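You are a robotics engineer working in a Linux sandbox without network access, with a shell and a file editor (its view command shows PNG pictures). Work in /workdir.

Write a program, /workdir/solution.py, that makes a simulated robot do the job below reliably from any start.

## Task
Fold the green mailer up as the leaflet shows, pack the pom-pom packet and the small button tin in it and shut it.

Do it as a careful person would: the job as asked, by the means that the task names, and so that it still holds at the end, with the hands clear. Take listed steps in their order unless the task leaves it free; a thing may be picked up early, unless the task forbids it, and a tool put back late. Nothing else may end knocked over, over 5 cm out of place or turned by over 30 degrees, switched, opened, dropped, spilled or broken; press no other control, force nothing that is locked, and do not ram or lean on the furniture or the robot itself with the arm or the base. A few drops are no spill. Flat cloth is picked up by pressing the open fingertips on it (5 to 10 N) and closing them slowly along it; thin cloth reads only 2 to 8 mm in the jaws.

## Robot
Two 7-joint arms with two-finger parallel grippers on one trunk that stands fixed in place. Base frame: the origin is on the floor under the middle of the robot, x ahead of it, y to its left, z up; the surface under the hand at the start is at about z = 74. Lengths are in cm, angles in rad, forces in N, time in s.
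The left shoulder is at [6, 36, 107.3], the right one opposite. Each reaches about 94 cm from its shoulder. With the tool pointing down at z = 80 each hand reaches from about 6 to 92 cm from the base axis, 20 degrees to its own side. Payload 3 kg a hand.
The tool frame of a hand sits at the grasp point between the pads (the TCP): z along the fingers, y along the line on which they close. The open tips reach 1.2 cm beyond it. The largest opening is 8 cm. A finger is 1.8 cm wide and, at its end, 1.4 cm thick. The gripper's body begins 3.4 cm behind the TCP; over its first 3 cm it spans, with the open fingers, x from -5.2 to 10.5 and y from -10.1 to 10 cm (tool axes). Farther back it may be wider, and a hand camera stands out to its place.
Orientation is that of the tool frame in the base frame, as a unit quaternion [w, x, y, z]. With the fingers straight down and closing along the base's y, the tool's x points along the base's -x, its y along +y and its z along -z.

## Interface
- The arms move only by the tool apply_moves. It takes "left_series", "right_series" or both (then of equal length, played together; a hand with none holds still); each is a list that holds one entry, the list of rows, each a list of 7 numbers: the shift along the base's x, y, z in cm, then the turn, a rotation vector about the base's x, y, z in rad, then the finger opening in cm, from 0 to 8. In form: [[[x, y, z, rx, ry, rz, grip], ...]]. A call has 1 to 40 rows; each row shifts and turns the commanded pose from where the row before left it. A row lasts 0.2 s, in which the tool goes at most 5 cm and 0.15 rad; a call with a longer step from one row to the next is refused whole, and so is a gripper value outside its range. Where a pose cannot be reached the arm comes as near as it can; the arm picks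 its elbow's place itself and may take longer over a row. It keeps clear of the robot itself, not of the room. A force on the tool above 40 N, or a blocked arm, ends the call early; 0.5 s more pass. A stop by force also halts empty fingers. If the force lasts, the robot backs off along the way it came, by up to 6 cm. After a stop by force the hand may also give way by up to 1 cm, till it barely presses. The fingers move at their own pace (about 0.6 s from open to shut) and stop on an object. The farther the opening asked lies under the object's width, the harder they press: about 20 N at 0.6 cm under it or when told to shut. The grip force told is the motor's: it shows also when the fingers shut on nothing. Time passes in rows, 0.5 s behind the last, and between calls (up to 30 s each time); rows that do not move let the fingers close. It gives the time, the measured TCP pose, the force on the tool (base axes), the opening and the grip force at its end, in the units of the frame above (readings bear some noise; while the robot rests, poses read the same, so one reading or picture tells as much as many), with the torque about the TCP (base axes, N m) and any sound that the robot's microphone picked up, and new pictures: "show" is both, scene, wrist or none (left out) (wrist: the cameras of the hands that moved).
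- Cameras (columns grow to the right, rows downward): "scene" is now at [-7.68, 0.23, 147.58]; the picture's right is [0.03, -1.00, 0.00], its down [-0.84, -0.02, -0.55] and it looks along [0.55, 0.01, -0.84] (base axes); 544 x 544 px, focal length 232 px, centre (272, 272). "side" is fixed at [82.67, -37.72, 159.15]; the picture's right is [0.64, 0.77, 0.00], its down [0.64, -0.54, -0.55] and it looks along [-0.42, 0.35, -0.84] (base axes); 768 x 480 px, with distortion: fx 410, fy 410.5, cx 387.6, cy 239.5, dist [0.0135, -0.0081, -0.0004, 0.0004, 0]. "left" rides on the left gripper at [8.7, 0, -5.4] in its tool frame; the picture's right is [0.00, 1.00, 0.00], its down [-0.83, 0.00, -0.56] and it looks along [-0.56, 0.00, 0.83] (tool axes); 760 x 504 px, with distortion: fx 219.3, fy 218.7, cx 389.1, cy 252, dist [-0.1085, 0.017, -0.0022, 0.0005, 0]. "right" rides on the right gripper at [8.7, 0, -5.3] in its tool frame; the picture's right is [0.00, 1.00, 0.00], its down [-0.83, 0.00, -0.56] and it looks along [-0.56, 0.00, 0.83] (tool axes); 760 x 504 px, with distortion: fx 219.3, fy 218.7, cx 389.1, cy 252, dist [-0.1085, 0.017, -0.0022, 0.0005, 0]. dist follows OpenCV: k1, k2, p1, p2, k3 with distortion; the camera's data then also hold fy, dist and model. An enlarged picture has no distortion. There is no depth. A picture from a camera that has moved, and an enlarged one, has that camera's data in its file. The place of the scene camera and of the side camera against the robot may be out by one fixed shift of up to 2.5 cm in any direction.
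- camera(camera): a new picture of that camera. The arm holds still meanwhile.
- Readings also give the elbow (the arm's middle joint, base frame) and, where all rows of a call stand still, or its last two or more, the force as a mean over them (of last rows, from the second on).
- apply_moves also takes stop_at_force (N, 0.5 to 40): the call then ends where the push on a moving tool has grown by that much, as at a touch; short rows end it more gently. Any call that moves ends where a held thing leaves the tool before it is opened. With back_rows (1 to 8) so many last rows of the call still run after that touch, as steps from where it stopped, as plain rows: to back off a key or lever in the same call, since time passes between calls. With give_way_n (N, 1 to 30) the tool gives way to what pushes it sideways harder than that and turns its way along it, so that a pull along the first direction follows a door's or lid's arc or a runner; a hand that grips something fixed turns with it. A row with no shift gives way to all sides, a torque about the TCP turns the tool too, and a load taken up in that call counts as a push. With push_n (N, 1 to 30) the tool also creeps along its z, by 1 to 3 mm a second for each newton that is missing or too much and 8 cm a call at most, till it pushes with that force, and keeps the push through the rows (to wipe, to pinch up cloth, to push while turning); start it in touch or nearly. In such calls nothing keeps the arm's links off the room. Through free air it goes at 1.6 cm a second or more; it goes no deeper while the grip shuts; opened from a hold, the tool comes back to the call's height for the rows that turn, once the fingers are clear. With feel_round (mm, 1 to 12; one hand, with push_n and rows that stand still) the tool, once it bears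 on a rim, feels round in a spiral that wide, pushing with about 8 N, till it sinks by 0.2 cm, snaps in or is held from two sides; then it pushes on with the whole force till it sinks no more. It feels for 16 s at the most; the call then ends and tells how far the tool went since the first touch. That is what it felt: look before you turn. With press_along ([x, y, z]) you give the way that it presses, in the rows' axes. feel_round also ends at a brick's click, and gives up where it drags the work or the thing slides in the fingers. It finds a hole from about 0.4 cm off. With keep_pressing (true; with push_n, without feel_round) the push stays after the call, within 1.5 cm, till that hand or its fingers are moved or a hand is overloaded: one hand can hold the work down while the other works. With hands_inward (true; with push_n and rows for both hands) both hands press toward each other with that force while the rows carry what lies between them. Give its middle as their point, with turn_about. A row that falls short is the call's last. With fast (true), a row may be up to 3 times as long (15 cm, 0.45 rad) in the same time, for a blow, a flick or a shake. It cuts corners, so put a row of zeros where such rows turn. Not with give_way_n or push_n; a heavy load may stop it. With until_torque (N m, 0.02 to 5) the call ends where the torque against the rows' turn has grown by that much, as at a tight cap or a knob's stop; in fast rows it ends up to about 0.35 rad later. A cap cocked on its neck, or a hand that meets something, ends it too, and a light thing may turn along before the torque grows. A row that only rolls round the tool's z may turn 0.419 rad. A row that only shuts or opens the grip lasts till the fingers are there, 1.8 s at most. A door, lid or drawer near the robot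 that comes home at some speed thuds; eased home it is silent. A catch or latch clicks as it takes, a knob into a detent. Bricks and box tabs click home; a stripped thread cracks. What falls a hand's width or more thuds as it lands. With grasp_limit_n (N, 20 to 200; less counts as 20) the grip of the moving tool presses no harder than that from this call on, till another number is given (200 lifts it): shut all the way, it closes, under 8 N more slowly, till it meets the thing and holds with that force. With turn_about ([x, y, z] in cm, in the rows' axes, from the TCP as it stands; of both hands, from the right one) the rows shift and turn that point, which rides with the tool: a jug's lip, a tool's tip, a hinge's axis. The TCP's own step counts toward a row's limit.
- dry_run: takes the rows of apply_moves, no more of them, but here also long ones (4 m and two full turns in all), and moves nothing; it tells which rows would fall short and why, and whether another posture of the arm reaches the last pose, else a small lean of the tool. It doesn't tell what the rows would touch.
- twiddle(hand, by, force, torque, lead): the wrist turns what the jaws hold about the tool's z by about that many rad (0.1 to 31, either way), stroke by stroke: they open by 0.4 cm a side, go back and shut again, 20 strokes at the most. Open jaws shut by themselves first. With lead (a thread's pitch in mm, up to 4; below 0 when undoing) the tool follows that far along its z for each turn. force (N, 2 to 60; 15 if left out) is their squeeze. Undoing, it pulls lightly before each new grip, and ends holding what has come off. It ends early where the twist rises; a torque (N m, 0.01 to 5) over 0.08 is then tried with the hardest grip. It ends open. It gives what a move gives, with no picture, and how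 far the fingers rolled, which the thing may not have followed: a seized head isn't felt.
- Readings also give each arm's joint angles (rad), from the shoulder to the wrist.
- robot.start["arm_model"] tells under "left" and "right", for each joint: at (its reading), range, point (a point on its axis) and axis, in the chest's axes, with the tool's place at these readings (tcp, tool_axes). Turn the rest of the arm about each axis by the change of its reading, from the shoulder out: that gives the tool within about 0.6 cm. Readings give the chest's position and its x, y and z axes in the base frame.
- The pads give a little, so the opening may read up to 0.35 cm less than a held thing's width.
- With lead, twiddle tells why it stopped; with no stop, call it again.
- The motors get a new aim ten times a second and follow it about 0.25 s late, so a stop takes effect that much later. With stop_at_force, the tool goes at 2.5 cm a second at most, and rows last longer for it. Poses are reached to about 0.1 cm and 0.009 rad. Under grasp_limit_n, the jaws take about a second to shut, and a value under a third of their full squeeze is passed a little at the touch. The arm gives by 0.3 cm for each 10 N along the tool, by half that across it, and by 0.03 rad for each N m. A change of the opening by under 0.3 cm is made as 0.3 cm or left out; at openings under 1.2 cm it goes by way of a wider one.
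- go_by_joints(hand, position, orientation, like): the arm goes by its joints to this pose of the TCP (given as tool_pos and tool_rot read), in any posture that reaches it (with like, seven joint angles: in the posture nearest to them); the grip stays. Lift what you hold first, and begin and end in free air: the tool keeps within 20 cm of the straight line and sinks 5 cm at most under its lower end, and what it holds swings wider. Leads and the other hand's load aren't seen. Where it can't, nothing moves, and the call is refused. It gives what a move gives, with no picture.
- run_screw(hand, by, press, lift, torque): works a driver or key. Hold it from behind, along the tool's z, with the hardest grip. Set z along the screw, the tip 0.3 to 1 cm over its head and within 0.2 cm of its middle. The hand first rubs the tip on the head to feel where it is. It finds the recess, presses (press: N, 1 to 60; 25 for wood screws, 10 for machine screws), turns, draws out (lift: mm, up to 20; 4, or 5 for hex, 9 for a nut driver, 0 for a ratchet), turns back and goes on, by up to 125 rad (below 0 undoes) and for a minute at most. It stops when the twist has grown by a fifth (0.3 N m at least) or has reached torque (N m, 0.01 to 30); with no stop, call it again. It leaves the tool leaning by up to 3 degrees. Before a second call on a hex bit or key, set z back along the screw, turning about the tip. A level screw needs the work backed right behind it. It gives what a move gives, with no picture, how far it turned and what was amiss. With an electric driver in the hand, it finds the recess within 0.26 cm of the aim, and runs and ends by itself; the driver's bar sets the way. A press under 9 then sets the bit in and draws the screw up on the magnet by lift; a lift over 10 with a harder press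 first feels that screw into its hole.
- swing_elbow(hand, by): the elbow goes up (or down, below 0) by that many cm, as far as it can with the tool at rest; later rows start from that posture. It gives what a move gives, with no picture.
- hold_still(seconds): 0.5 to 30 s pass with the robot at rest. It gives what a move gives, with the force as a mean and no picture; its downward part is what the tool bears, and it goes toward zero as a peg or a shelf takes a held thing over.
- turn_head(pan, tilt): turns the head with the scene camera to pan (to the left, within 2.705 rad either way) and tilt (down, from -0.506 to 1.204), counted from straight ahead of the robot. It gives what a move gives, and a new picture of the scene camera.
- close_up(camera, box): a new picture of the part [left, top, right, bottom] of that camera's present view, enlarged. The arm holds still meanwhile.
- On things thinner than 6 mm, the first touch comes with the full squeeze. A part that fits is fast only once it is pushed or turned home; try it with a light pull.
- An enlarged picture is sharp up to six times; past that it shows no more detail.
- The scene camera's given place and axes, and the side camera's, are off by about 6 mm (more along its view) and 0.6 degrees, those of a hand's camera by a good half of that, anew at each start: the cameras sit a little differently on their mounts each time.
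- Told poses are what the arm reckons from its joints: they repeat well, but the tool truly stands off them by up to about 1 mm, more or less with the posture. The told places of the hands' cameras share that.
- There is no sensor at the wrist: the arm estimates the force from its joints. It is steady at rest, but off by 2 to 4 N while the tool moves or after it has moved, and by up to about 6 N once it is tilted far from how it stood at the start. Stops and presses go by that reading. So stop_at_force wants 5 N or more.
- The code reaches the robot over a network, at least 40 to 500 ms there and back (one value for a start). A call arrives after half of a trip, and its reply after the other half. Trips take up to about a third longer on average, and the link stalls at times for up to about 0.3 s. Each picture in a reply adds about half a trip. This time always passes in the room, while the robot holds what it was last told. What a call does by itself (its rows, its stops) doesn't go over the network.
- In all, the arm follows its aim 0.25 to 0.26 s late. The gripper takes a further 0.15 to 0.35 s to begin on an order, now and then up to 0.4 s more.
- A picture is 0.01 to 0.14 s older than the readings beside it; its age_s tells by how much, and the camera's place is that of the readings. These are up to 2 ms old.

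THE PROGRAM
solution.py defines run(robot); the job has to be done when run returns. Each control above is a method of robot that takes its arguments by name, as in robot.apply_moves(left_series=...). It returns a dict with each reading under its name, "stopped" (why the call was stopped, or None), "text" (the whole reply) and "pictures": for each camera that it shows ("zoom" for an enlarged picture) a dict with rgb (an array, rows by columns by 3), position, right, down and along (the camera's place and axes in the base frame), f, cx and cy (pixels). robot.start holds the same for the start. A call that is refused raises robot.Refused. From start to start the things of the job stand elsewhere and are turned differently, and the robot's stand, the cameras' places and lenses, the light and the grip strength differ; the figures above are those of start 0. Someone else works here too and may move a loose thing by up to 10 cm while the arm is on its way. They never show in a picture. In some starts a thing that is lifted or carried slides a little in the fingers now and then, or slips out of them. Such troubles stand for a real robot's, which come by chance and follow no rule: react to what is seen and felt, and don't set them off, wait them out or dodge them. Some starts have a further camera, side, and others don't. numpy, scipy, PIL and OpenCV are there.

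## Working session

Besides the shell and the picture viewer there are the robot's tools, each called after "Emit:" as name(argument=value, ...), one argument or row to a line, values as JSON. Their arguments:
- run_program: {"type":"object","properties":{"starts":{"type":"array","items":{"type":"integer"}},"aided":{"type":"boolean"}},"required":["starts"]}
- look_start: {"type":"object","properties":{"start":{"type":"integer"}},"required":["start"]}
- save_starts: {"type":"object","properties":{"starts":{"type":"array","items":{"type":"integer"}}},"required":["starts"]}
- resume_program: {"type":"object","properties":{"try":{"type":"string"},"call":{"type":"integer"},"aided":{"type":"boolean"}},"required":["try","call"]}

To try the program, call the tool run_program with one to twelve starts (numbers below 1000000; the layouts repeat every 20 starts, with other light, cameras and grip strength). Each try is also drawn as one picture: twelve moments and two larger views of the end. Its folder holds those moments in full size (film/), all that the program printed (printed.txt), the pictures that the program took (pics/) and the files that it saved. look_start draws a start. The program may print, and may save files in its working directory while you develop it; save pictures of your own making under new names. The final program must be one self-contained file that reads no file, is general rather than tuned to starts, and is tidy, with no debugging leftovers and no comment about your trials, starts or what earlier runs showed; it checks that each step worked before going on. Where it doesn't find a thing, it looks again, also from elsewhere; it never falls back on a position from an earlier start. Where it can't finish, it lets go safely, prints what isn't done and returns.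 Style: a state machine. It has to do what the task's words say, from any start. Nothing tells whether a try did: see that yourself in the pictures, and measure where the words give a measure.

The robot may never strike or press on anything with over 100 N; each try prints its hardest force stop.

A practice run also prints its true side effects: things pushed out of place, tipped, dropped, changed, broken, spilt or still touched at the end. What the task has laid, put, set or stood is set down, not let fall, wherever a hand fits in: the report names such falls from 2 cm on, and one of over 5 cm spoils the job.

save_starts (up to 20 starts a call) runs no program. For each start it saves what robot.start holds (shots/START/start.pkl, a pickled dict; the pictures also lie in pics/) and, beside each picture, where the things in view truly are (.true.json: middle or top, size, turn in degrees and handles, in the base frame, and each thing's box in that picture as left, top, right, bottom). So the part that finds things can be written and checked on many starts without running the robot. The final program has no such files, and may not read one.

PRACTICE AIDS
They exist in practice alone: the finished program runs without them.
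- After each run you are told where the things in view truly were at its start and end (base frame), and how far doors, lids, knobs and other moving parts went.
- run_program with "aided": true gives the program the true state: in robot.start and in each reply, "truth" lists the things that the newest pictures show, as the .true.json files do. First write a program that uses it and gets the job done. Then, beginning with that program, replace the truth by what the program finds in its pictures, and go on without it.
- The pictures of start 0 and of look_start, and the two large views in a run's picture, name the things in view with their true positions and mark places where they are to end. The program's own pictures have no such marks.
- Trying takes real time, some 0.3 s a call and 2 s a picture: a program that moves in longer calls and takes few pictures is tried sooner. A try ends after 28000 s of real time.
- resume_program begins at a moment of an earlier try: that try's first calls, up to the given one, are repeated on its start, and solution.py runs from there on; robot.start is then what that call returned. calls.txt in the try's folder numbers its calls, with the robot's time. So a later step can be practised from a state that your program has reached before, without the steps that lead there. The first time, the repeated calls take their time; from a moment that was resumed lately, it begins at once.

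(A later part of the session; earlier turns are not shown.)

```bash
cd /workdir; cat src/4_strokes.py src/6_cell.py
```

```text
# ---------------------------------------------------------------- holds and strokes

DOWN = lean(0, 0, 180)
UPRIGHT = (0, 10, 10, 135, 0, 30, -20)  # the arm's posture for a hand that points down
GRASP_SLANT, GRASP_HEIGHT = 12, 1.1
Leg = namedtuple("Leg", "poses speed spin dwell", defaults=(3.0, 0.14, 0))
Stroke = namedtuple("Stroke", "like legs")  # the arm's posture, and the legs to play in it
Hold = namedtuple("Hold", "like pose way newtons wall", defaults=(0, CARD))  # a press, or a pinch on a wall

ON_BASE = Hold((40, 35, 0, 120, 25, 58, 20), tip_at((3.2, 4, 0.8), lean(0, 38, 180), 8), (2, 0, 8), 24)
ON_BACK = Hold((-10, 50, 35, 108, 10, 50, 42), tip_at((10, 7, 0.8), lean(40, 38, 210), 0), (5, 1, 9), 16)
ON_SIDE = Hold((-20, 30, 30, 141, -30, 12, -55), tip_at((0, 20.3, 0.45), lean(90, 10, 90), 8), (0, 2, 9), 15)
ON_RIM = Hold((0, 25, 15, 130, 90, 80, 15), tip_at((0, 9.15, 6.6), lean(90, 85, -90), 8, (-0.9, 0, 1)), (0, 5, 4), 16)
HANDLE = Hold((-15, 10, 40, 140, 0, 30, -70), tip_at((-WALL_X, 3, 4.6), lean(90, 0, 90), 4), (0, 0, 19))
LEVER = HANDLE._replace(pose=tip_at((-WALL_X, 7, 4.6), lean(90, 15, 90), 4))
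FRONT_PINCH = Hold((-15, -1, 28, 147, 59, 42, -126), tip_at((-WALL_X, 5.9, 5.2), lean(90, 36, 90), 4), (-0.5, 5, 9))
SIDE_PINCH = Hold((0, 15, 35, 150, -130, 50, -26), tip_at((-1.7, 9, 5.3), lean(180, 55, 0), 3.5), (-5, 0, 7), wall=0.95)


def item_grasp(x, y, z, slant=GRASP_SLANT):
    """The fingertips at a place, the hand leaning clear of the upright lid."""
    return tip_at((x, y, z), lean(180, slant, 180), tip=(0, 0, 1))


def front_wall_stroke():
    """Catch the overhanging edge on the fingers' slant, then carry the wall well past upright."""
    def by_slant(angle):
        c, s = cos_sin(angle)
        return tip_at((-WALL_X - 6.02 * c, 4, 6.02 * s), lean(180, 28, 0), 0, (0.9, 0, 0.1))

    def by_tip(angle):
        c, s = cos_sin(angle)
        R = lean(180, np.interp(angle, (60, 90, 145), (28, 15, 30)), 0)
        return tip_at((-WALL_X - 5.1 * c - 0.15 * s, 4, 0.15 + 5.1 * s - 0.15 * c), R, 0, (0.8, 0, 1.15))

    start = by_slant(0)
    return Stroke((20, 28, 38, 149, -104, 40, -26), [
        Leg([start.shifted(12, 0, 16), start.shifted(-1.5, 0, 8), start.shifted(-1.5, 0, 3)]),
        Leg([start.shifted(-1.3, 0, -0.4)], 1.0),
        Leg([start.shifted(-0.5, 0, -0.4), *map(by_slant, range(0, 31, 5))], 0.25),
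        Leg([*map(by_tip, (*range(30, 151, 10), 155))], 0.6, dwell=6),
        Leg([*map(by_tip, range(150, 59, -10)), by_tip(60).shifted(-1, 0, 5)], 1.0)])


def lever_pose(angle):
    """The pinch on the front wall, with the base lifted about the back wall's crease."""
    c, s = cos_sin(angle)
    R, foot = turn((0, 1, 0), 0.4 * angle), vec(-WALL_X, 0, 0)
    return Pose(vec(WALL_X - 2 * WALL_X * c, 0, 2 * WALL_X * s) + R @ (LEVER.pose.p - foot), R @ LEVER.pose.R, None)


def back_wall_stroke(rest):
    """Get under the raised end of the lid, sweep it over and slide down to press the wall itself."""
    def behind(angle, radius, slant):
        c, s = cos_sin(angle)
        R, out = lean(0, slant, 180), vec(s, 0, -c)
        tip = min(vec((0.9, 0, 1), (0.7, 0, 1.2), (-0.9, 0, 1), (-0.7, 0, 1.2)), key=lambda corner: R @ corner @ out)
        return tip_at(vec(WALL_X + radius * c, 0, 0.15 + radius * s) + 0.15 * out, R, 0, tip)

    rise = [behind(a, np.interp(a, (rest, 55, 100), (22.6, 22.1, 21)), np.interp(a, (20, 100), (-10, 18)))
            for a in np.linspace(rest - 3, 100, 14)]
    over = [behind(*key) for key in ((120, 21, 25), (128, 17, 33), (135, 12, 33), (142, 8, 30),
                                     (147, 5.8, 25), (152, 5.7, 21), (158, 5.7, 17))]
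    start, end = behind(rest - 5, 24.8, -10), behind(78, 21, 13)
    return Stroke((20, 45, 18, 80, -20, 55, 32), [
        Leg([start.shifted(-6, 8, 12), start.shifted(z=7), start]),
        Leg(rise + over[:4], 1.1),
        Leg(over[4:], 0.4, dwell=6),
        Leg([*over[-2::-1], rise[-1], end, end.shifted(z=5), end.shifted(-2, 20, 5)], 1.5)])


def flap_pusher(hinge, angle, toward, slant, camera, grip, radius, height):
    """Open jaws astride an upright flap, the outer pad bearing on it as it swings to the front."""
    c, s = cos_sin(angle)
    R, along, inward = lean(toward, slant, camera), vec(-s, c, 0), vec(-c, -s, 0)
    y = -np.sign(R[:, 1] @ inward) * grip / 2
    pose = tip_at(vec(*hinge, height) + radius * along, R, grip, (0, y, 1.2))
    pad = pose.p + vec(*[(x, y, z) for x in (-0.9, 0.9) for z in (0, 1.2)]) @ R.T
    return pose.shifted(*-inward * (((pad - vec(*hinge, 0)) @ inward).max() + CARD / 2))


def back_ear_stroke():
    way = [flap_pusher((WALL_X, 8.99), *key) for key in (
        (0, 88, 28, 92, 8, 4.5, 1.4), (15, 90, 28, 96, 7.8, 4.5, 1.4), (30, 94, 28, 106, 6.8, 4.5, 1.7),
        (50, 102, 25, 130, 5.4, 4.5, 2.8), (70, 120, 17, 156, 4.4, 4.5, 3.6), (90, 180, 13, 174, 3.4, 4.5, 3.8),
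        (110, 200, 15, 180, 3, 4.5, 4), (130, 200, 16, 180, 3, 4.4, 4.1), (150, 195, 17, 180, 3, 4.3, 4.2),
        (165, 190, 17, 180, 3, 4.2, 4.2), (175, 190, 17, 180, 3, 4.2, 4.2))]
    loose = way[5].opened(4)
    return Stroke((-5, 22, 18, 131, 50, 34, -122), [
        Leg([way[0].shifted(2.5, 6, 3), way[0].shifted(2.5)]),
        Leg(way[:9], 0.5, 0.08),
        Leg(way[9:], 0.4, dwell=5),
        Leg([*way[9:5:-1], loose, loose.shifted(-1, 1, 6)], 1.2)])


def front_ear_stroke():
    def pushing(angle):
        c, s = cos_sin(angle)
        radius, height = np.interp(angle, (-20, 40), (4.4, 4.1)), np.interp(angle, (30, 145), (2.3, 3.5))
        point = vec(-WALL_X, 8.99, height) + radius * vec(s, c, 0) - CARD / 2 * vec(c, -s, 0)
        return tip_at(point, lean(90, 38, 180), 8, (np.interp(angle, (85, 95), (-0.8, 0.8)), 4, 1.2))

    way = [*map(pushing, (*range(-20, 121, 20), 135, 145))]
    return Stroke((10, 10, 10, 140, 80, 30, -50), [
        Leg([way[0].shifted(-2, 2, 6), way[0].shifted(-2, 0, 0.3), way[0]], 2.0),
        Leg(way[:3], 0.5, 0.1),
        Leg(way[3:], 0.7, 0.1, dwell=5),
        Leg([*way[8:4:-1], way[5].shifted(0, 2, 6)], 1.2)])


def back_wall_nudge():
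    """Tip the back wall in by its lid and let it come back slowly, so that it stays upright."""
    def at(x, y, z):
        return tip_at((x, y, z), DOWN, 0)

    return Stroke(UPRIGHT, [
        Leg([at(4, 20, 27), at(15.5, 4, 27), at(15.5, 4, 20)]),
        Leg([at(10, 4, 21), at(3.3, 4, 21.3)], 0.8, dwell=2),
        Leg([at(9, 4, 21.3), at(11, 4, 27)], 0.5),
        Leg([at(2, 20, 27)])])


def side_hook(x, y, z, slant=33):
    return tip_at((x, y, z), lean(90, slant, 180), 8, (0, 4, 1.2))


def side_arc(angle):
    """The outer pad under the end of the side's panels, which stand at an angle."""
    (c, s), slant = cos_sin(angle), np.interp(angle, (30, 90), (33, 15))
    lean_c, lean_s = cos_sin(slant)
    y = SIDE_Y + 13.2 * c + 0.15 * s - 1.5 * lean_s + np.interp(angle, (50, 90), (0, 0.3))
    return side_hook(np.interp(angle, (15, 60), (-4.2, -2)), y, 0.15 + 13.2 * s - 1.5 * lean_c, slant)


def roll_stroke():
    """Stand the side up and roll its inner panel over the ears, ending with the jaws astride both."""
    def jaws(y, z, grip, slant=19):
        c, s = cos_sin(slant)
        return Pose(vec(np.interp(z, (5, 10), (-1.8, -3)), y + grip / 2, z + 1.2 * c + 0.7 * s), lean(180, slant, 180), grip)

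    def standing(angle):
        c, s = cos_sin(angle)
        return jaws(SIDE_Y + 13.2 * c + 0.15 * s + 1.45, 13.2 * s - 2, 5.4)

    def rolling(angle):
        (c, s), (half_c, half_s) = cos_sin(angle), cos_sin(angle / 2)
        radius = np.interp(angle, (0, 90), (4.7, 5.4))
        return jaws(SIDE_Y - 0.68 * half_s - radius * s + 0.15 * c + 1.45, 6.46 + 0.68 * half_c + radius * c + 0.15 * s, 5.4)

    def astride(angle):
        c, s = cos_sin(angle)
        inner, outer = 8.64 - 4.05 * c - 0.15 * s, np.interp(angle, (10, 50), (10.2, 9.5))
        return jaws(inner, 6.55 - 4.05 * s + 0.15 * c, outer - inner, np.interp(angle, (10, 50), (19, 4)))

    return Stroke((15, -12, -4, 152, -12, 21, 21), [
        Leg([standing(38).shifted(z=8), standing(38)], 2.0),
        Leg([*map(standing, range(38, 91, 4))], 0.8),
        Leg([*map(rolling, range(10, 91, 10))], 0.6),
        *[Leg([astride(angle)], 0.25) for angle in (10, 25, 40, 50, 60, 70)]])


def side_jaws(y, z, grip, roll=0):
    """The jaws astride a side wall, rolled so that the top of the hand leans outward."""
    return Pose(vec(-1.8, y, z), turn((1, 0, 0), -roll) @ lean(180, 4, 180), grip)


def squeeze_stroke(gap):
    """Slacken the jaws, then close them while they rock, which walks the tabs over the floor."""
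    return Stroke(None, [Leg([side_jaws(9.47 - gap / 2, 3.75, gap + 0.5, -4)], 0.2),
                         Leg([side_jaws(9, 3.9, 0.75, 4)], 0.1, 0.025)])


def seating_stroke():
    """Press the top of the side wall with the palm."""
    return Stroke(None, [Leg([side_jaws(9, z, 0.9)], 0.1) for z in (3.8, 3.3, 2.9)])


def wing_stroke():
    """Like a back ear, but higher and ahead of the hinge, as the lid gives way to the push."""
    way = [flap_pusher((5.3 - 2.2 * cos_sin(key[0])[0] * min(1, (key[0] + 5) / 20), 8.2), *key, 4, 11.5) for key in (
        (-5, 88, 28, 92, 8), (15, 90, 28, 96, 7.8), (30, 94, 28, 106, 6.8), (50, 102, 25, 130, 5.4),
        (70, 120, 19, 156, 4.4), (90, 180, 18, 174, 3.4), (110, 195, 20, 180, 3), (130, 195, 20, 180, 3),
        (145, 190, 20, 180, 3), (155, 190, 20, 180, 3))]
    loose = way[5].opened(4.5)
    return Stroke((-10, 18, 33, 135, 41, 26, -104), [
        Leg([way[0].shifted(2.5, 8, 3), way[0].shifted(2.5)]),
        Leg(way, 0.5, 0.08, dwell=5),
        Leg(way[-2:4:-1], 1.2),
        Leg([loose, loose.shifted(-3, 1, 8)])])


def lid_end(lid, y):
    """The flap's crease, with the lid leaning forward by an angle from upright."""
    c, s = cos_sin(lid)
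    return LID_HINGE + vec(-LID_LENGTH * s, y, LID_LENGTH * c)


def flap_stroke(rest):
    """Pinch the tuck flap and kink it against the lid, which bends back meanwhile."""
    def along_flap(lid, flap, grip=None, radius=4.6):
        c, s = cos_sin(flap)
        return Pose(lid_end(lid, 3.5) + radius * vec(-s, 0, c), lean(180, flap, 90), grip)

    start = along_flap(rest, rest, 4)
    return Stroke((-10, 24, 46, 112, -21, 53, -44), [
        Leg([start.shifted(0, 16, 8), start.shifted(z=6), start], 2.0),
        Leg([start.opened(1.2)]), Leg([start.opened(0)]),
        Leg([along_flap(*key) for key in ((-12, 15), (-25, 30), (-35, 45), (-45, 60))], 0.5, 0.08, dwell=5),
        Leg([along_flap(-30, 45), along_flap(-20, 40)], 0.7),
        Leg([along_flap(-20, 40, 4)]), Leg([along_flap(-20, 40, 4, 10)])])


def closing_stroke():
    """Take lid and flap between the fingertips, steer the flap in behind the front wall and press home."""
    def jaws(front, slant, grip):
        c, s = cos_sin(slant)
        return tip_at(front + vec(c, 0, s) * grip / 2, lean(180, slant, 90), grip)

    def on_flap(lid, flap, slant, slack=0.0):
        c, s = cos_sin(lid + flap)
        front = lid_end(lid, 3) + 4.2 * vec(-s, 0, c) + 0.15 * vec(c, 0, s)
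        (c, s), across = cos_sin(lid), cos_sin(lid - slant)[0]
        return jaws(front, slant, min(8, (0.15 - (front - lid_end(lid, 3)) @ vec(c, 0, s)) / across + slack))

    def on_lid(lid, x, z):
        (c, s), front = cos_sin(lid), vec(x, 3, z)
        return jaws(front, np.degrees(np.arcsin((0.15 - (front - LID_HINGE) @ vec(c, 0, s)) / 6)) - 90 + lid, 6)

    steer = [on_flap(*key) for key in (
        (-20, 70, -15, 3.6), (-18, 90, -15, 3.6), (-17, 104, -15, 3.6), (-17, 104, -15, 2.4), (-17, 104, -15, 1.2),
        (-15, 105, -15), (0, 109, -13), (15, 109, -5), (30, 109, 5), (45, 109, 14), (55, 109, 17), (60, 108, 18))]
    home = [on_lid(*key) for key in ((66, -4.8, 7.1), (72, -4.9, 7.1), (78, -5.1, 7.1), (84, -5.6, 7.3),
                                     (89, -6, 7.3), (93, -6, 7.3), (96, -6, 7.3))]
    return Stroke((-10, 24, 46, 112, -21, 53, -44), [
        Leg([steer[0].shifted(0, 16, 7), steer[0].shifted(z=5), steer[0].shifted(z=1)], 2.0),
        *[Leg([pose], 0.5, 0.08) for pose in steer],
        *[Leg([pose], 0.3, 0.05) for pose in home[:-1]],
        Leg(home[-1:], 0.3, 0.05, dwell=6),
        Leg([home[-1].shifted(z=1)], 0.3), Leg([home[-1].shifted(z=10)])])

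# ---------------------------------------------------------------- looking and holding

class Workplace:
    """What is known of the table and the mailer, and the ways to look at it and to hold it."""

    def __init__(self, robot):
        self.robot, self.arms = robot, Arms(robot)
        self.table = Table(z=74.0, edge=None, far=None)
        self.mailer = self.scene = None
        self.mounts = {"scene": None, "left": None, "right": None}
        self.holds = {LEFT: None, RIGHT: None}

    def view(self, camera):
        self.arms.wait(0.5)
        return View(self.robot.camera(camera=camera)["pictures"][camera], self.mounts[camera])

    def zoom(self, point, reach):
        """The head's enlarged view of what lies within reach of a point."""
        scene = View(self.scene, self.mounts["scene"])
        half = min(reach / scene.pixel_size(point), min(scene.centre))
        u, v = np.clip(scene.project(point), half, vec(*scene.rgb.shape[1::-1]) - half)
        reply = self.robot.close_up(camera="scene", box=[int(u - half), int(v - half), int(u + half), int(v + half)])
        return View(reply["pictures"]["zoom"], self.mounts["scene"])

    def look(self, *creases, expected=None):
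        """Find the mailer again, and how far the given creases are folded."""
        guess = expected or self.mailer
        for reach, yaws in ((32, None), (45, range(-30, 31, 5)), (60, range(-60, 61, 5))):
            view = self.zoom(guess.world((5, 0, 4)), reach)
            start = guess if yaws is None else match_coarsely(view, guess, guess.yaw + np.array(yaws))
            found, share = fit_mailer(view, start, creases)
            if share > 0.72 and found.off(guess) < 24:
                self.mailer = found
                return view
        raise Trouble("the mailer isn't seen as it should look")

    def check_folds(self, folds):
        """Look whether creases have stayed at about the angles that they should keep."""
        self.look(*folds, expected=self.mailer.folded(folds))
        for name, angle in folds.items():
            if angle > 0 and self.mailer.folds[name] < 0.7 * angle:
                raise Trouble(f"the {name} panel hasn't stayed folded")

    def in_place(self):
        """Whether what the hands leave to be seen of the mailer agrees with where it was."""
        view = self.zoom(self.mailer.world((5, 0, 4)), 32)
        return find_edges(view, self.mailer, 0.6 / view.pixel_size(self.mailer.world(CENTRE)))[3] > 0.55

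    def ready(self, side, R, like, grip=None):
        """Stand by at that side of the table, with the hand so turned and the arm in a posture."""
        pose, now = Pose(vec(48, 27 * side, self.table.z + 38) + 14 * R[:, 2], R, grip), self.arms.aim[side]
        if np.linalg.norm(pose.p - now.p) > 0.5 or np.linalg.norm(rotvec(R @ now.R.T)) > 0.03:
            self.arms.swing(side, pose, like)
        if grip is not None and grip != now.grip:
            self.arms.open(side, grip)

    def rest(self, side, grip=None):
        self.ready(side, DOWN, UPRIGHT, grip)

    def move(self, side, *path, **options):
        """Move through poses that are given for the left hand in the mailer's frame."""
        return self.arms.move(side, *(self.mailer.pose(side, pose) for pose in path), **options)

    def play(self, side, stroke):
        if stroke.like:
            first = self.mailer.pose(side, stroke.legs[0].poses[0])
            self.rest(side)
            self.ready(side, first.R, stroke.like, first.grip)
        for leg in stroke.legs:
            move = self.arms.move if len(leg.poses) > 1 else self.arms.work_to
            move(side, *(self.mailer.pose(side, pose) for pose in leg.poses), speed=leg.speed, spin=leg.spin)
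            if leg.dwell:
                self.arms.wait(leg.dwell)

    def hold(self, side, hold):
        """Take a hold on the mailer, unless the hand has it already."""
        if self.holds[side] is hold:
            return
        self.let_go(side)
        self.play(side, Stroke(hold.like, [Leg([hold.pose.shifted(*hold.way).shifted(z=3)])]))
        if not self.in_place():
            raise Trouble("the mailer has moved")
        self.holds[side] = hold
        if hold.newtons:
            self.move(side, hold.pose.shifted(*hold.way), hold.pose.shifted(z=2))
            self.arms.press(side, self.mailer.pose(side, hold.pose), hold.newtons)
            return
        sag = 0 if hold is SIDE_PINCH else -0.45
        self.move(side, hold.pose.shifted(*hold.way).shifted(sag), hold.pose.shifted(sag), speed=2)
        self.move(side, hold.pose.shifted(sag / 3).opened(hold.wall + 0.9))
        self.move(side, hold.pose.opened(0), grasp_limit_n=200)
        self.check_pinch(side, hold.wall)

    def check_pinch(self, side, thickness):
        if abs(self.arms.read(side, "opening") - thickness) > 0.1 + 0.15 * thickness:
            raise Trouble("the fingers haven't got the card")

    def let_go(self, side):
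        hold, self.holds[side] = self.holds[side], None
        if hold is None:
            return
        if hold.newtons:
            self.arms.move(side, self.arms.pose(side).shifted(z=0.6).opened(None), speed=0.4)
        else:
            self.arms.open(side, 3)
        way = self.mailer.R @ (vec(*hold.way) * (1, side, 1))
        self.arms.move(side, self.arms.aim[side].shifted(*way))
        self.rest(side)

    def let_go_all(self):
        for side in HAND:
            self.let_go(side)

    def back_out(self, side):
        """Slacken the fingers and draw the hand out, then up and toward its own side."""
        now = self.arms.pose(side)
        if now.p[2] < self.table.z + 23:
            self.arms.open(side, min(now.grip + 1.5, 8))
            clear = self.arms.aim[side].shifted(*(vec(0, 0, 6) if now.R[2, 2] < -0.9 else -6 * now.R[:, 2]))
            self.arms.work_to(side, clear, speed=0.6)
        now = self.arms.aim[side]
        out, up = side * max(20 - side * now.p[1], 0), max(self.table.z + 24 - now.p[2], 0)
        self.arms.move(side, now.shifted(0, out / 2, up), now.shifted(0, out, up), speed=2)

    def drag(self, side, x):
        """Slide the mailer by its front wall to the middle of the table, square to the robot.

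        The fingers leave it squarer than the head can see it, which puts that camera right.
        """
        self.hold(side, HANDLE)
        start = self.mailer
        way = [replace(start, x=start.x + (x - start.x) * t, y=start.y * (1 - t), yaw=start.yaw * (1 - t))
               for t in np.linspace(0, 1, 9)]
        grasp = HANDLE.pose.opened(None)
        self.arms.move(side, *(place.pose(side, grasp).shifted(z=0.2) for place in way), way[-1].pose(side, grasp),
                       speed=1.5, spin=0.08)
        view = self.look("back", "front", expected=way[-1])
        square = replace(self.mailer, x=x + 0.1, yaw=0.0)
        if self.mailer.off(square) > 1.5 or abs(square.y) > 2.5:
            raise Trouble("the mailer didn't come along with the hand")
        self.mailer = square
        self.mounts["scene"] = fit_edges([view.picture], square, (), view.mount, HEAD_MOUNT, move=False)[1]
```

```bash
cd /workdir; cat src/7_job.py
```

```text
# ---------------------------------------------------------------- the job

State = namedtuple("State", "name act folds back", defaults=({}, 0))  # the folds to check; how far a trouble sets back
TRIES = 4


class Job(Workplace):
    """The steps of the job. Each one takes the holds that it needs."""

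    def __init__(self, robot):
        super().__init__(robot)
        self.things = []  # where the things to pack lie
        self.load = None  # the item in a hand, and the pose in which it was picked up
        self.troubles = Counter()

    def states(self):
        walls = {"back": 80, "front": 84}
        states = [
            State("find the mailer", self.survey),
            State("make room for the blank", self.make_room),
            State("square the blank to the table's edge", self.square_blank),
            State("make room for the hands", self.make_room),
            State("raise the front wall", self.raise_front_wall, {"front": 84}, back=2),
            State("loosen the back wall", self.loosen_back_wall, {**walls, "back": 25}),
            State("raise the back wall", self.raise_back_wall, walls),
            State("bring the mailer within easy reach", self.centre_mailer, walls)]
        for side in (RIGHT, LEFT):
            for end, stroke in (("back", back_ear_stroke()), ("front", front_ear_stroke())):
                ear = f"{HAND[side]} {end} ear"
                states.append(State(f"turn in the {ear}", partial(self.fold, side, stroke, ON_SIDE), {**walls, ear: 88}))
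        for side in (RIGHT, LEFT):
            outer = f"{HAND[side]} outer"
            states += [State(f"raise the {outer} wall", partial(self.raise_side, side), {"back": 80, outer: 44}),
                       State(f"lock the {HAND[side]} inner wall", partial(self.lock_side, side), back=1),
                       State(f"let go of the {HAND[side]} wall", partial(self.leave_side, side), {outer: 90})]
        states += [State(f"pack the {item.name}", partial(self.pack, item)) for item in (PACKET, TIN)]
        for side in (RIGHT, LEFT):
            wing = f"{HAND[side]} wing"
            states.append(State(f"fold the {wing}", partial(self.fold, side, wing_stroke(), SIDE_PINCH), {"lid": 0, wing: 90}))
        return states + [State("fold the tuck flap", self.fold_flap, {"lid": -20}),
                         State("shut the lid", self.shut_lid)]

    def stand_clear(self):
        """After a trouble, put down or let go of everything, the working hand first."""
        for side in sorted(HAND, key=lambda side: self.holds[side] is not None):
            for step in (self.put_back, self.let_go, self.back_out, self.rest):
                try:
                    self.arms.take_stock(side)
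                    step(side)
                except Trouble as trouble:
                    print(f"While standing clear: {trouble}")

    # ---- finding things

    def survey(self):
        """Find the blank and the table, and learn from them how the cameras sit."""
        anew = self.troubles["find the mailer"]
        self.arms.move_both({side: [Pose(vec(48, (32 + 2 * anew) * side, self.table.z + 30), DOWN, 8)] for side in HAND})
        self.scene = self.robot.turn_head(pan=0.0, tilt=0.97 - 0.04 * anew)["pictures"]["scene"]
        blank = match_coarsely(View(self.scene), Mailer(50, 0, self.table.z, 0), range(-180, 180, 5))
        middle, pictures = Frame(*blank.world(CENTRE), 0), []
        side = LEFT if middle.y > 0 else RIGHT
        for camera, slant, reach in ((180, 0, 6), (90, 18, -2), (0, 0, 7)):
            place = turn((0, 0, 1), camera) @ vec(reach - anew, 0, 26 + anew)
            self.arms.move(side, middle.pose(side, Pose(place, lean(camera - 180, slant, camera), None)), speed=4)
            pictures.append(self.view(HAND[side]).picture)
        self.rest(side)
        sight = match_coarsely(View(pictures[1]), blank, blank.yaw + np.arange(-6, 7, 3))
        blank, self.mounts[HAND[side]], share = fit_edges(pictures, sight, loose_mount=HAND_MOUNT)
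        if share < 0.75:
            raise Trouble("the hand's camera doesn't see a flat blank")
        self.mounts["scene"] = None
        view = self.zoom(blank.world(CENTRE), 34)
        seen = match_coarsely(view, blank, blank.yaw + np.arange(-3, 4, 3))
        shift = np.r_[view.axes @ vec(blank.x - seen.x, blank.y - seen.y, 0), 0, 0, 0]
        _, self.mounts["scene"], share = fit_edges([view.picture], blank, (), shift, HEAD_MOUNT, move=False)
        edge = find_table_edge(View(pictures[-1], self.mounts[HAND[side]]), blank)
        if share < 0.75 or np.linalg.norm(self.mounts["scene"][:3]) > 5.5 or edge is None:
            raise Trouble("the cameras don't agree")
        self.mailer = blank
        self.table = Table(self.table.z, edge, find_far_limit(View(self.scene, self.mounts["scene"]), blank, edge))

    def find_on_table(self, item):
        """Where the item lies on the table, by the head's camera or else by a hand's; or None."""
        for y, reach in ((20 * item.side, 40), (0, 75)):
            view = self.zoom(vec(self.table.edge + 22, y, self.table.z), reach)
            place = find_item(view, item, self.table.z, self.table.edge)
            if place:
                return place
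        for side in (item.side, -item.side):
            self.rest(side)
            self.arms.move(side, Pose(vec(self.table.edge + 16, 24 * side, self.table.z + 28), DOWN, 8))
            place = find_item(self.view(HAND[side]), item, self.table.z, self.table.edge)
            self.rest(side)
            if place:
                return place
        return None

    def find_in_box(self, item):
        """Where the item lies flat on the mailer's floor, by its hand's camera; or None."""
        clear, over = (self.mailer.pose(LEFT, Pose(vec(x, item.spot[1], 27), DOWN, None)) for x in (-4, 2))
        self.arms.move(item.side, clear, over)
        place = find_item(self.view(HAND[item.side]), item, self.table.z + CARD, self.table.edge)
        self.arms.move(item.side, clear)
        self.rest(item.side)
        if place is None:
            return None
        rim = self.mailer.local(place.world(np.c_[item.outline, np.zeros(len(item.outline))]))
        return place if (abs(rim[:, :2]) < (WALL_X + 0.5, SIDE_Y)).all() else None

    # ---- moving the things to pack

    def pick(self, item, place, slant):
        """Grasp the item with the hand leaning toward the robot by an angle, and lift it a little."""
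        side = item.side
        if place is None:
            raise Trouble(f"the {item.name} isn't seen")
        place = replace(place, yaw=(place.yaw + 95) % 180 - 95 if item is PACKET else 0)
        self.rest(side, item.width + 2.6)
        for height in (13, 5, 5, 5):
            aimed_at = place
            self.arms.move(side, *(place.pose(LEFT, item_grasp(0, 0, z, slant)) for z in (13, height)), speed=4)
            place = find_item(self.view(HAND[side]), item, place.z, self.table.edge, near=place)
            if place is None:
                raise Trouble(f"the {item.name} isn't under the hand")
            place = replace(place, yaw=aimed_at.yaw + (wrap(2 * (place.yaw - aimed_at.yaw)) / 2 if item is PACKET else 0))
            if height < 13 and place.off(aimed_at) < 1.2:
                break
        grasp = place.pose(LEFT, item_grasp(0, 0, GRASP_HEIGHT, slant))
        self.arms.move(side, grasp.shifted(z=2.1))
        if self.arms.move(side, grasp, speed=0.4, stop_at_force=8):
            raise Trouble(f"a finger came down on the {item.name}")
        self.arms.open(side, 0, grasp_limit_n=20)
        self.load = item, grasp
        self.arms.move(side, self.arms.aim[side].shifted(z=0.8), speed=0.5)
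        if abs(self.arms.read(side, "opening") - item.width) > 0.5:
            raise Trouble(f"the {item.name} isn't in the fingers")

    def set_down(self, item, pose):
        """Lower the item toward a pose till something bears it or the hand, and let go."""
        self.arms.move(item.side, pose, speed=0.2, stop_at_force=6)
        self.load = None
        self.arms.move(item.side, self.arms.pose(item.side).shifted(z=0.1).opened(item.width + 0.8))
        self.arms.wait(0.5)
        self.arms.move(item.side, self.arms.aim[item.side].shifted(-1, 0, 9), grasp_limit_n=200)

    def put_back(self, side):
        """If the hand still has an item, set it down where it was picked up."""
        if self.load and self.load[0].side == side:
            (item, grasp), now, self.load = self.load, self.arms.aim[side], None
            if self.arms.read(side, "opening") > item.width / 3:
                if np.linalg.norm(now.p - grasp.p) > 2:
                    self.arms.move(side, now.shifted(z=grasp.p[2] + 10 - now.p[2]), grasp.shifted(z=10), grasp.shifted(z=1))
                self.set_down(item, grasp)

    def make_room(self):
        """Move the things to pack out of the way of the blank and of the hands."""
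        def in_the_way(x, y):
            return abs(y) < 32.5 or x < (self.work_x() + 4.5 if abs(y) < 38 else 47)

        card = flat(self.mailer.world(np.vstack([points for points, _ in RIMS.values()])))
        self.things = []
        for item in (PACKET, TIN):
            place, y = self.find_on_table(item), 33.5 * item.side
            free = [x for x in np.arange(self.table.edge + 7, min(self.table.far - 8, 70))
                    if not in_the_way(x, y) and abs(card - complex(x, y)).min() > 7]
            if place and in_the_way(place.x, place.y) and free:
                spot = Frame(min(free, key=lambda x: abs(x - place.x)), y, self.table.z, 55 if item is PACKET else 0)
                self.pick(item, place, -18)
                put = spot.pose(LEFT, item_grasp(0, 0, GRASP_HEIGHT, -18))
                self.arms.move(item.side, put.shifted(z=0.8), speed=1.5, spin=0.1)
                self.set_down(item, put)
                self.rest(item.side)
                place = self.find_on_table(item)
            if place is None:
                raise Trouble(f"the {item.name} isn't seen")
            self.things.append(complex(place.x, place.y))

    def pack(self, item):
        side, (x, y) = item.side, item.spot
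        self.let_go_all()
        self.look()
        place = self.find_in_box(item) if self.troubles[f"pack the {item.name}"] else None
        if place and place.off(Frame(*self.mailer.world((x, y, 0)), place.yaw)) < 1.5:
            return
        self.pick(item, place or self.find_on_table(item), GRASP_SLANT)
        self.arms.move(side, self.arms.aim[side].shifted(z=9))
        self.arms.move(side, *(self.mailer.pose(LEFT, item_grasp(*point)) for point in ((-4, 14 * side, 11), (x - 1, y, 10))))
        held = find_item(self.view(HAND[side]), item, self.table.z + 10 - GRASP_HEIGHT, self.table.edge)
        if held is None:
            raise Trouble(f"the {item.name} isn't seen in the fingers")
        x -= np.clip(self.mailer.local((held.x, held.y, 0))[0] - (x - 1), -1.5, 1.5)
        self.arms.move(side, *(self.mailer.pose(LEFT, item_grasp(x, y, z)) for z in (9, 3.4)), speed=1)
        self.set_down(item, self.mailer.pose(LEFT, item_grasp(x, y, 1.5)))
        if self.find_in_box(item) is None:
            raise Trouble(f"the {item.name} doesn't lie in the mailer")

    # ---- folding

    def square_blank(self):
        planner = PushPlanner(self.table)
        self.look()
        for _ in range(24):
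            if planner.distance(flat(self.mailer.world(CENTRE)), np.exp(1j * np.radians(self.mailer.yaw))) < 0.8:
                return
            push = planner.plan(self.mailer, self.things)
            if push is None:
                break
            self.push(push)
        raise Trouble("the blank can't be pushed to the table's edge")

    def push(self, push):
        side = LEFT if np.mean(push.track, 0)[1] > 0 else RIGHT
        R = lean(0, 0, side * ((side * push.normal + 60) % 180 + 30))
        track = [tip_at((x, y, self.table.z), R, 0) for x, y in push.track]
        self.rest(side, 0)
        self.arms.move(side, track[0].shifted(z=14), track[0].shifted(z=3), speed=4)
        self.arms.move(side, track[0].shifted(z=0.7), speed=1)
        self.arms.hover(side, 0.13)
        height = self.arms.aim[side].p[2] - track[0].p[2]
        self.arms.move(side, *(pose.shifted(z=height) for pose in track[1:]), speed=0.5, stop_at_force=9)
        away = -0.8 * vec(*cos_sin(push.normal), 0)
        self.arms.move(side, self.arms.aim[side].shifted(*away).shifted(z=0.4), speed=0.5)
        self.arms.move(side, self.arms.aim[side].shifted(z=12), speed=4)
        self.rest(side)
        self.look(expected=push.result)

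    def raise_front_wall(self):
        like, (approach, *legs) = front_wall_stroke()
        self.play(RIGHT, Stroke(like, [approach]))
        self.hold(LEFT, ON_BASE)
        self.play(RIGHT, Stroke(None, legs))
        self.let_go(LEFT)
        self.rest(RIGHT)

    def loosen_back_wall(self):
        """Lift the base against the back wall, so that the lid stands off the table afterward."""
        self.drag(RIGHT, max(min(self.table.far - 32, 49), self.table.edge + 6.5))
        self.hold(RIGHT, LEVER)
        self.hold(LEFT, ON_BACK)
        self.move(RIGHT, *map(lever_pose, range(0, 66, 5)), speed=1)
        self.arms.wait(5)
        self.move(RIGHT, *map(lever_pose, range(60, 34, -5)), speed=1)
        self.let_go(LEFT)
        self.move(RIGHT, *map(lever_pose, range(30, -1, -5)), speed=1)

    def raise_back_wall(self):
        self.hold(LEFT, ON_SIDE)
        self.let_go(RIGHT)
        self.look("back")
        self.fold(RIGHT, back_wall_stroke(np.clip(self.mailer.folds["back"], 15, 50)), ON_SIDE)

    def work_x(self):
        """Where the base has to be for the arms to get at all its sides."""
        return max(min(self.table.far - 17, 52), self.table.edge + 9)

    def centre_mailer(self):
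        self.let_go(LEFT)
        self.drag(RIGHT, self.work_x())
        self.let_go(RIGHT)

    def fold(self, side, stroke, hold):
        """Play a stroke with one hand while the other holds the mailer."""
        self.let_go(side)
        self.hold(-side, hold)
        self.play(side, stroke)
        self.rest(side)

    def raise_side(self, side):
        """Lift the mailer by its front wall, hook a fingertip under the side and swing it up."""
        self.let_go(side)
        self.hold(-side, FRONT_PINCH)
        if side == RIGHT:
            self.play(side, back_wall_nudge())
        grasp, put = self.arms.aim[-side], partial(self.mailer.pose, side)
        self.play(side, Stroke((0, 25, 20, 135, 75, 40, -55), [Leg([side_hook(-4.2, 24.5, 6)])]))
        self.arms.move_both({side: [put(side_hook(-4.2, 24, 1.15))], -side: [grasp.shifted(z=3 if side == RIGHT else 2.2)]}, 1)
        self.move(side, side_hook(-4.2, 21.6, 1.15), speed=0.4)
        self.arms.move_both({side: [put(side_hook(-4.2, 21.4, 1.3)), put(side_arc(15))],
                             -side: [grasp.shifted(z=0.3), grasp.shifted(z=-0.2)]}, 0.4)
        self.play(side, Stroke(None, [Leg([*map(side_arc, range(20, 91, 5))], 0.8, dwell=4),
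                                      Leg([*map(side_arc, range(85, 44, -10)), side_arc(45).shifted(0, 1, 5)], 1.5)]))
        self.rest(side)

    def lock_side(self, side):
        """Roll the inner panel in, squeeze its tabs over their slots and press them in till both click."""
        self.play(side, roll_stroke())
        self.arms.open(-side, 1.3)
        self.arms.clicks = 0
        for _ in range(10):
            self.play(side, squeeze_stroke(self.arms.read(side, "opening")))
            if self.arms.read(side, "opening") < 1:
                self.play(side, seating_stroke())
            if self.arms.clicks >= 2:
                name = HAND[side]
                self.mailer = self.mailer.folded({f"{name} top": 85, f"{name} inner": 95, "front": 88, "back": 88})
                return
        raise Trouble("the tabs didn't click")

    def leave_side(self, side):
        if self.holds[-side]:
            self.play(side, Stroke(None, [Leg([side_jaws(9.2, 4, 3)], 0.3), Leg([side_jaws(9.2, 13, 3).shifted(-1)])]))
        self.rest(side)
        self.let_go(-side)

    def fold_flap(self):
        """The head sees the folded flap edge on, so the fingers tell whether it came along."""
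        like, legs = flap_stroke(self.mailer.folds["lid"] + self.mailer.folds["back"] - 90)
        self.hold(RIGHT, SIDE_PINCH)
        self.play(LEFT, Stroke(like, legs[:-2]))
        self.check_pinch(LEFT, CARD)
        self.play(LEFT, Stroke(None, legs[-2:]))
        self.rest(LEFT)
        self.mailer = self.mailer.folded({"flap": 60})

    def shut_lid(self):
        """Close the lid, and look from the side whether it stays down with the hands off."""
        self.fold(LEFT, closing_stroke(), ON_RIM)
        self.let_go(RIGHT)
        self.play(RIGHT, Stroke(ON_SIDE.like, [Leg([Pose(vec(0, 11, 14), ON_SIDE.pose.R, 8)])]))
        seen, share = fit_mailer(self.view("right"), self.mailer.folded({"lid": 90, "flap": 90}), ["lid"])
        self.rest(RIGHT)
        self.mailer = self.mailer.folded(seen.folds)
        if share < 0.6 or seen.folds["lid"] + seen.folds["back"] < 173:
            raise Trouble("the lid hasn't stayed shut")


def run(robot):
    job = Job(robot)
    states, now, unsure = job.states(), 0, None
    while now < len(states):
        state = states[now]
        try:
            if unsure is not None and job.mailer:
                job.look(*unsure)
            unsure = None
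            state.act()
            if state.folds:
                job.check_folds(state.folds)
            now += 1
        except Trouble as trouble:
            print(f"Trying to {state.name}: {trouble}")
            job.stand_clear()
            job.troubles[state.name] += 1
            if job.troubles[state.name] == TRIES:
                print("Not done:", "; ".join(left.name for left in states[now:]))
                return
            now -= state.back
            unsure = {**states[now].folds, **state.folds}
    print("The mailer is folded, packed and shut.")
```

```bash
cd /workdir; cat dev/build.sh; cat dev/harness.py 2>/dev/null | head -150; ls dev; cat runs/077_start58/log.txt | head -40; grep -n "stop" runs/077_start58/calls.txt | head
```

```text
#!/bin/bash
# dev/build.sh [final | RUN:STATE] ['python settings']
cd /workdir; cat src/[1-9]*.py > solution.py
if [ "$1" != final ]; then
  cat dev/harness.py >> solution.py
  if [ -n "$1" ] && [ "$1" != - ]; then f=$(ls runs/${1%:*}*/state_${1#*:}_*.txt | sort -V | head -1); echo "STATE='$(cat $f)'" >> solution.py; echo $f; fi
  echo "$2" >> solution.py
fi
python3 -m py_compile solution.py


# ======================= dev harness (not part of the final program)
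import pickle as _pk, base64 as _b64, traceback as _tb, time as _time, builtins as _bi
np.set_printoptions(precision=2, suppress=True, linewidth=200)
_LOG = open('log.txt', 'w')
def print(*a): _LOG.write(' '.join(map(str, a)) + '\n'); _LOG.flush()
_SH = {'left lid wing':'Lw','right lid wing':'Rw','tuck flap':'flap','lid':'lid','back wall':'back','front wall':'front','left back ear':'Lbe','right back ear':'Rbe','left front ear':'Lfe','right front ear':'Rfe','left outer wall':'Lo','right outer wall':'Ro','left wall top':'Lt','right wall top':'Rt','left inner wall':'Li','right inner wall':'Ri'}
class _Proxy:
    def __init__(s, r, n): s._r = r; s.start = r.start; s.Refused = r.Refused; s.n = n; s.T = {}; s.fresh = {}; s.t = 0; s.maxf = 0; s.margin = (999,); s.pics = 0; s.elb = 0
    def __getattr__(s, k):
        def f(**kw):
            if PEEK and k == 'apply_moves': kw['show'] = 'scene'
            o = getattr(s._r, k)(**kw); s.n += 1; s.t = o.get('time_s', s.t)
            if o.get('truth'): s.fresh = {t['name']: t for t in o['truth']}; s.T.update(s.fresh)
            if o.get('pictures'): s.pic = o['pictures']
            ex = [l for l in o['text'].split('\n') if not l.startswith(('time_s', 'left_', 'right_', 'chest', 'head', 'stops so far', 'hardest press', 'left joints', 'right joints'))]
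            if k in ('apply_moves', 'go_by_joints', 'hold_still'):
                if o['stopped'] and 'as was asked' not in o['stopped']: print(f'  #{s.n} STOP', o['stopped'][:110])
                elif ex and not o['stopped']: print(f'  #{s.n} NOTE', ' / '.join(ex)[:200])
                for h in ('left', 'right'):
                    q = np.array(o[h + '_joint angles']); lim = np.array(_MODEL[h]['range']); m = np.degrees(np.minimum(q - lim[:, 0], lim[:, 1] - q))
                    s.margin = min(s.margin, (int(m.min()), h[0] + str(m.argmin() + 1)))
                    s.elb = max(s.elb, -o['right_elbow'][1])
                    if h + '_series' in kw: s.maxf = max(s.maxf, np.linalg.norm(o[h + '_contact_force']))
                if VERBOSE: print(f'   #{s.n} {k[:5]}', *[f"{h[0]} {np.array(o[h+'_tool_pos'])} F{np.round(o[h+'_contact_force']).astype(int)} g{o[h+'_opening']} q{str(np.degrees(o[h+'_joint angles']).astype(int).tolist()).replace(' ','')} e{o[h+'_elbow'][1]:.0f}" for h in ('left', 'right') if h + '_series' in kw or kw.get('hand') == h], _angles(s) if PEEK and k == 'apply_moves' else '', 'CLICK' if 'heard: click' in o['text'] else '')
            return o
        return f
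VERBOSE = False; LOOKS = False; STATE = None; PEEK = False; UNTIL = None; SNAP = True; _MODEL = None
def _angles(P, T=None):
    T = dict(T or P.fresh); m = P.T.get('green mailer')
    for k, e, sg in (('back wall', 'back ear', 1), ('front wall', 'front ear', -1)):
        ax = [np.array(T[n]['axis']) * np.sign(T[n]['axis'][2]) for n in ('green mailer left ' + e, 'green mailer right ' + e) if n in T]
        if ax and 'green mailer ' + k not in T and abs(ax[0][2]) > 0.1 and m:
            c, sn = cos_sin(m['yaw'] + 90); T['green mailer ' + k] = {'now': np.degrees(np.arctan2(ax[0][2], sg * (ax[0][0] * c + ax[0][1] * sn)))}
    return ' '.join(f"{k}={T['green mailer '+n]['now']:.0f}" for n, k in _SH.items() if 'green mailer ' + n in T and abs(T['green mailer ' + n]['now']) > 1.5)
def _cmp(job):
    P = job.robot; M = job.mailer; m = P.T.get('green mailer')
    o = f'({M.x:.1f},{M.y:.1f},{M.yaw:.1f})' if M else ''
    if m and M: o += f" err({M.x-m['centre'][0]:.1f},{M.y-m['centre'][1]:.1f},{wrap(M.yaw-m['yaw']-90):.1f})" + (f" tilt{m['tilt']}" if m['tilt'] else '')
    return o
_fit = fit_edges
def fit_edges(*a, **k):
    o = _fit(*a, **k); fit_edges.share = o[2]; return o
_look = Workplace.look
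def _look2(self, *a, **k):
    try: return _look(self, *a, **k)
    finally:
        if LOOKS or fit_edges.share < 0.6: print(f'    #{self.robot.n} look', _cmp(self), find_edges.last, *[f'{c}~{self.mailer.folds.get(c,0):.0f}' for c in a])
        if SNAP and self.robot.T: _SNAPS.append((self.robot.n, self.robot.pic.get('zoom'), self.mounts['scene'], vars(self.mailer), dict(self.robot.fresh), _CUR[0]))
Workplace.look = _look2
_edges = find_edges
def find_edges(*a, **k):
    o = _edges(*a, **k); find_edges.last = f'q{o[3]:.2f} n{len(o[1])}'; return o
_inpl = Workplace.in_place
def _inpl2(self):
    o = _inpl(self)
    if LOOKS or not o: print(f'    #{self.robot.n} in_place', o, find_edges.last, _cmp(self))
    return o
Workplace.in_place = _inpl2
_fm = fit_mailer
def fit_mailer(view, m, c):
    o = _fm(view, m, c)
    if _CUR[0].startswith("shut") and c: print(f'    side view q{o[1]:.2f} ({o[0].x:.1f},{o[0].y:.1f},{o[0].yaw:.1f})', *[f'{k}~{o[0].folds[k]:.0f}' for k in c], f"back {m.folds['back']:.0f}")
    return o
_fib = Job.find_in_box
def _fib2(self, item):
    o = _fib(self, item); t = [t for n, t in self.robot.fresh.items() if item.name.split()[-1] in n]
    print('   held: in box', o and self.mailer.local((o.x, o.y, 0))[:2], o and round(o.yaw), t and self.mailer.local(t[0]['centre'])); return o
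Job.find_in_box = _fib2
_SNAPS = []; _CUR = ['']
_states = Job.states
def _enc(v):
    if isinstance(v, (Frame,)): return ('@', type(v).__name__, vars(v))
    if isinstance(v, Hold): return ('@', 'G', [k for k, g in globals().items() if g is v][0])
    if isinstance(v, (Pose, Table)): return ('@', type(v).__name__, v._asdict())
    if isinstance(v, Counter): return v
    if isinstance(v, dict): return {k: (np.zeros((544, 544, 3), np.uint8) if k == 'rgb' else _enc(x)) for k, x in v.items()}
    return v
def _dec(v):
    if isinstance(v, tuple) and v[:1] == ('@',): return globals()[v[2]] if v[1] == 'G' else globals()[v[1]](**v[2])
    if isinstance(v, Counter): return v
    if isinstance(v, dict): return {k: _dec(x) for k, x in v.items()}
    return v
def _states2(self):
    import zlib
    S = _states(self); out = []
    for i, st in enumerate(S):
        def g(i=i, st=st):
            P = self.robot; name = _CUR[0] = st.name; n0 = P.n; P.maxf = 0; P.elb = 0; P.margin = (999,)
            if i < _FIRST[0]: return
            _FIRST[0] = 0
            d = {k: v for k, v in vars(self).items() if k not in ('robot', 'arms', 'load')}
            open(f'state_{i}_{n0}.txt', 'w').write(_b64.b64encode(zlib.compress(_pk.dumps((i, n0, _enc(d), _enc(self.arms.aim), _MODEL)))).decode())
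            if UNTIL is not None and i > UNTIL: raise SystemExit
            try:
                st.act()
                if st.folds: _check(self, st.folds)
            except Exception as e:
                print('  !!', type(e).__name__, str(e)[:120], *[f'{t.name}:{t.lineno}' for t in _tb.extract_tb(e.__traceback__)[1:]][-4:]); raise
            finally: print(f'{i} [{n0}] {name[:26]} t={P.t:.0f} F{P.maxf:.0f} e{P.elb:.0f} m{P.margin[0]}{"".join(P.margin[1:])}', _cmp(self), _angles(P), *[f'~{self.mailer.folds.get(c, 0):.0f}' for c in st.folds], self.table if i == 0 else '')
        out.append(st._replace(act=g))
    return out
_check = Workplace.check_folds
Workplace.check_folds = lambda self, folds: None
Job.states = _states2
_FIRST = [0]
_init = Job.__init__
def _init2(self, robot):
    global _MODEL
    import zlib
    if STATE:
        i, n, d, aim, _MODEL = _pk.loads(zlib.decompress(_b64.b64decode(STATE))); robot.start['arm_model'] = _MODEL
        _init(self, _Proxy(robot, n)); vars(self).update(_dec(d)); self.arms.aim = _dec(aim); _FIRST[0] = i
    else:
        _MODEL = robot.start['arm_model']; _init(self, _Proxy(robot, 0))
Job.__init__ = _init2
_run = run
def run(robot):
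    try: _run(robot)
    except SystemExit: pass
    except Exception: print(_tb.format_exc()[-900:])
    finally:
        if _SNAPS: _pk.dump(_SNAPS, open('snaps.pkl', 'wb'))
best.py
brief.sh
build.sh
crop.py
dp.py
ev.py
geo.py
harness.py
k2.py
kin.py
lib.py
lk.sh
lock_dbg.py
log.sh
logs.sh
mk.sh
model.py
opt.py
py
sheet.py
snaps.py
steps.py
steps_proven.py
sub.py
0 [0] find the mailer t=22 F3 e36 m26l4 (49.8,8.2,2.9) err(-0.0,0.0,-0.1)  Table(z=74.0, edge=33.09999999999993, far=76.09999999999994)
1 [13] make room for the blank t=47 F3 e38 m26l4 (49.8,8.2,2.9) err(-0.0,0.0,-0.1)  
  #59 STOP stopped in row 3 (left hand): the force on the tool passed its limit at 40 N (the readings are from after the 
  !! Trouble stopped in row 3 (left hand): the force on the tool passed its limit at 40 N (the readings are from after the stop); the square_blank:1335 push:1344 move:557 move_both:544
2 [34] square the blank to the ta t=92 F3 e35 m26l4 (44.9,10.3,-21.2) err(-0.0,0.0,-0.2)  
Trying to square the blank to the table's edge: stopped in row 3 (left hand): the force on the tool passed its limit at 40 N (the readings are from after the stop); the commanded pose is now the measured one
  #69 STOP stopped in row 3 (left hand): the force on the tool passed its limit at 40 N (the readings are from after the 
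  !! Trouble stopped in row 3 (left hand): the force on the tool passed its limit at 40 N (the readings are from after the stop); the square_blank:1335 push:1344 move:557 move_both:544
2 [65] square the blank to the ta t=106 F2 e34 m26l4 (44.9,10.3,-21.2) err(-0.0,0.0,-0.2)  
Trying to square the blank to the table's edge: stopped in row 3 (left hand): the force on the tool passed its limit at 40 N (the readings are from after the stop); the commanded pose is now the measured one
  #90 STOP stopped in row 3 (left hand): the force on the tool passed its limit at 40 N (the readings are from after the 
  !! Trouble stopped in row 3 (left hand): the force on the tool passed its limit at 40 N (the readings are from after the stop); the square_blank:1335 push:1344 move:557 move_both:544
2 [75] square the blank to the ta t=139 F32 e34 m20l4 (44.9,10.3,-21.3) err(-0.0,0.0,-0.3)  
Trying to square the blank to the table's edge: stopped in row 3 (left hand): the force on the tool passed its limit at 40 N (the readings are from after the stop); the commanded pose is now the measured one
  #100 STOP stopped in row 3 (left hand): the force on the tool passed its limit at 40 N (the readings are from after the 
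  !! Trouble stopped in row 3 (left hand): the force on the tool passed its limit at 40 N (the readings are from after the stop); the square_blank:1335 push:1344 move:557 move_both:544
2 [96] square the blank to the ta t=153 F2 e34 m26l4 (44.9,10.3,-21.2) err(-0.0,0.0,-0.2)  
Trying to square the blank to the table's edge: stopped in row 3 (left hand): the force on the tool passed its limit at 40 N (the readings are from after the stop); the commanded pose is now the measured one
Not done: square the blank to the table's edge; make room for the hands; raise the front wall; loosen the back wall; raise the back wall; bring the mailer within easy reach; turn in the right back ear; turn in the right front ear; turn in the left back ear; turn in the left front ear; raise the right outer wall; lock the right inner wall; let go of the right wall; raise the left outer wall; lock the left inner wall; let go of the left wall; pack the pom-pom packet; pack the button tin; fold the right wing; fold the left wing; fold the tuck flap; shut the lid
```

```bash
cd /workdir; tail -40 runs/077_start59/calls.txt | cut -c1-260; cat runs/077_start59/printed.txt | tail -20
```

```text
530 1070.4 s apply_moves
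531 1071.5 s apply_moves
532 1073.0 s apply_moves
533 1074.6 s apply_moves
534 1076.5 s apply_moves
535 1078.4 s apply_moves
536 1080.3 s apply_moves
537 1082.2 s apply_moves
538 1084.2 s apply_moves
539 1085.8 s apply_moves
540 1087.6 s apply_moves
541 1089.0 s apply_moves
542 1090.0 s apply_moves
543 1091.3 s apply_moves
544 1092.9 s apply_moves
545 1094.0 s apply_moves
546 1095.4 s apply_moves
547 1097.1 s apply_moves
548 1099.8 s apply_moves
549 1102.9 s apply_moves
550 1105.7 s go_by_joints
551 1106.8 s apply_moves
552 1108.1 s apply_moves
553 1110.9 s go_by_joints
554 1112.0 s apply_moves
555 1112.2 s close_up
556 1112.7 s close_up
557 1113.0 s close_up
558 1114.2 s apply_moves
559 1115.3 s apply_moves
560 1115.5 s close_up
561 1115.9 s close_up
562 1116.3 s close_up
563 1117.5 s apply_moves
564 1118.6 s apply_moves
565 1118.8 s close_up
566 1119.2 s close_up
567 1119.6 s close_up
568 1120.9 s apply_moves
569 1122.0 s apply_moves
```

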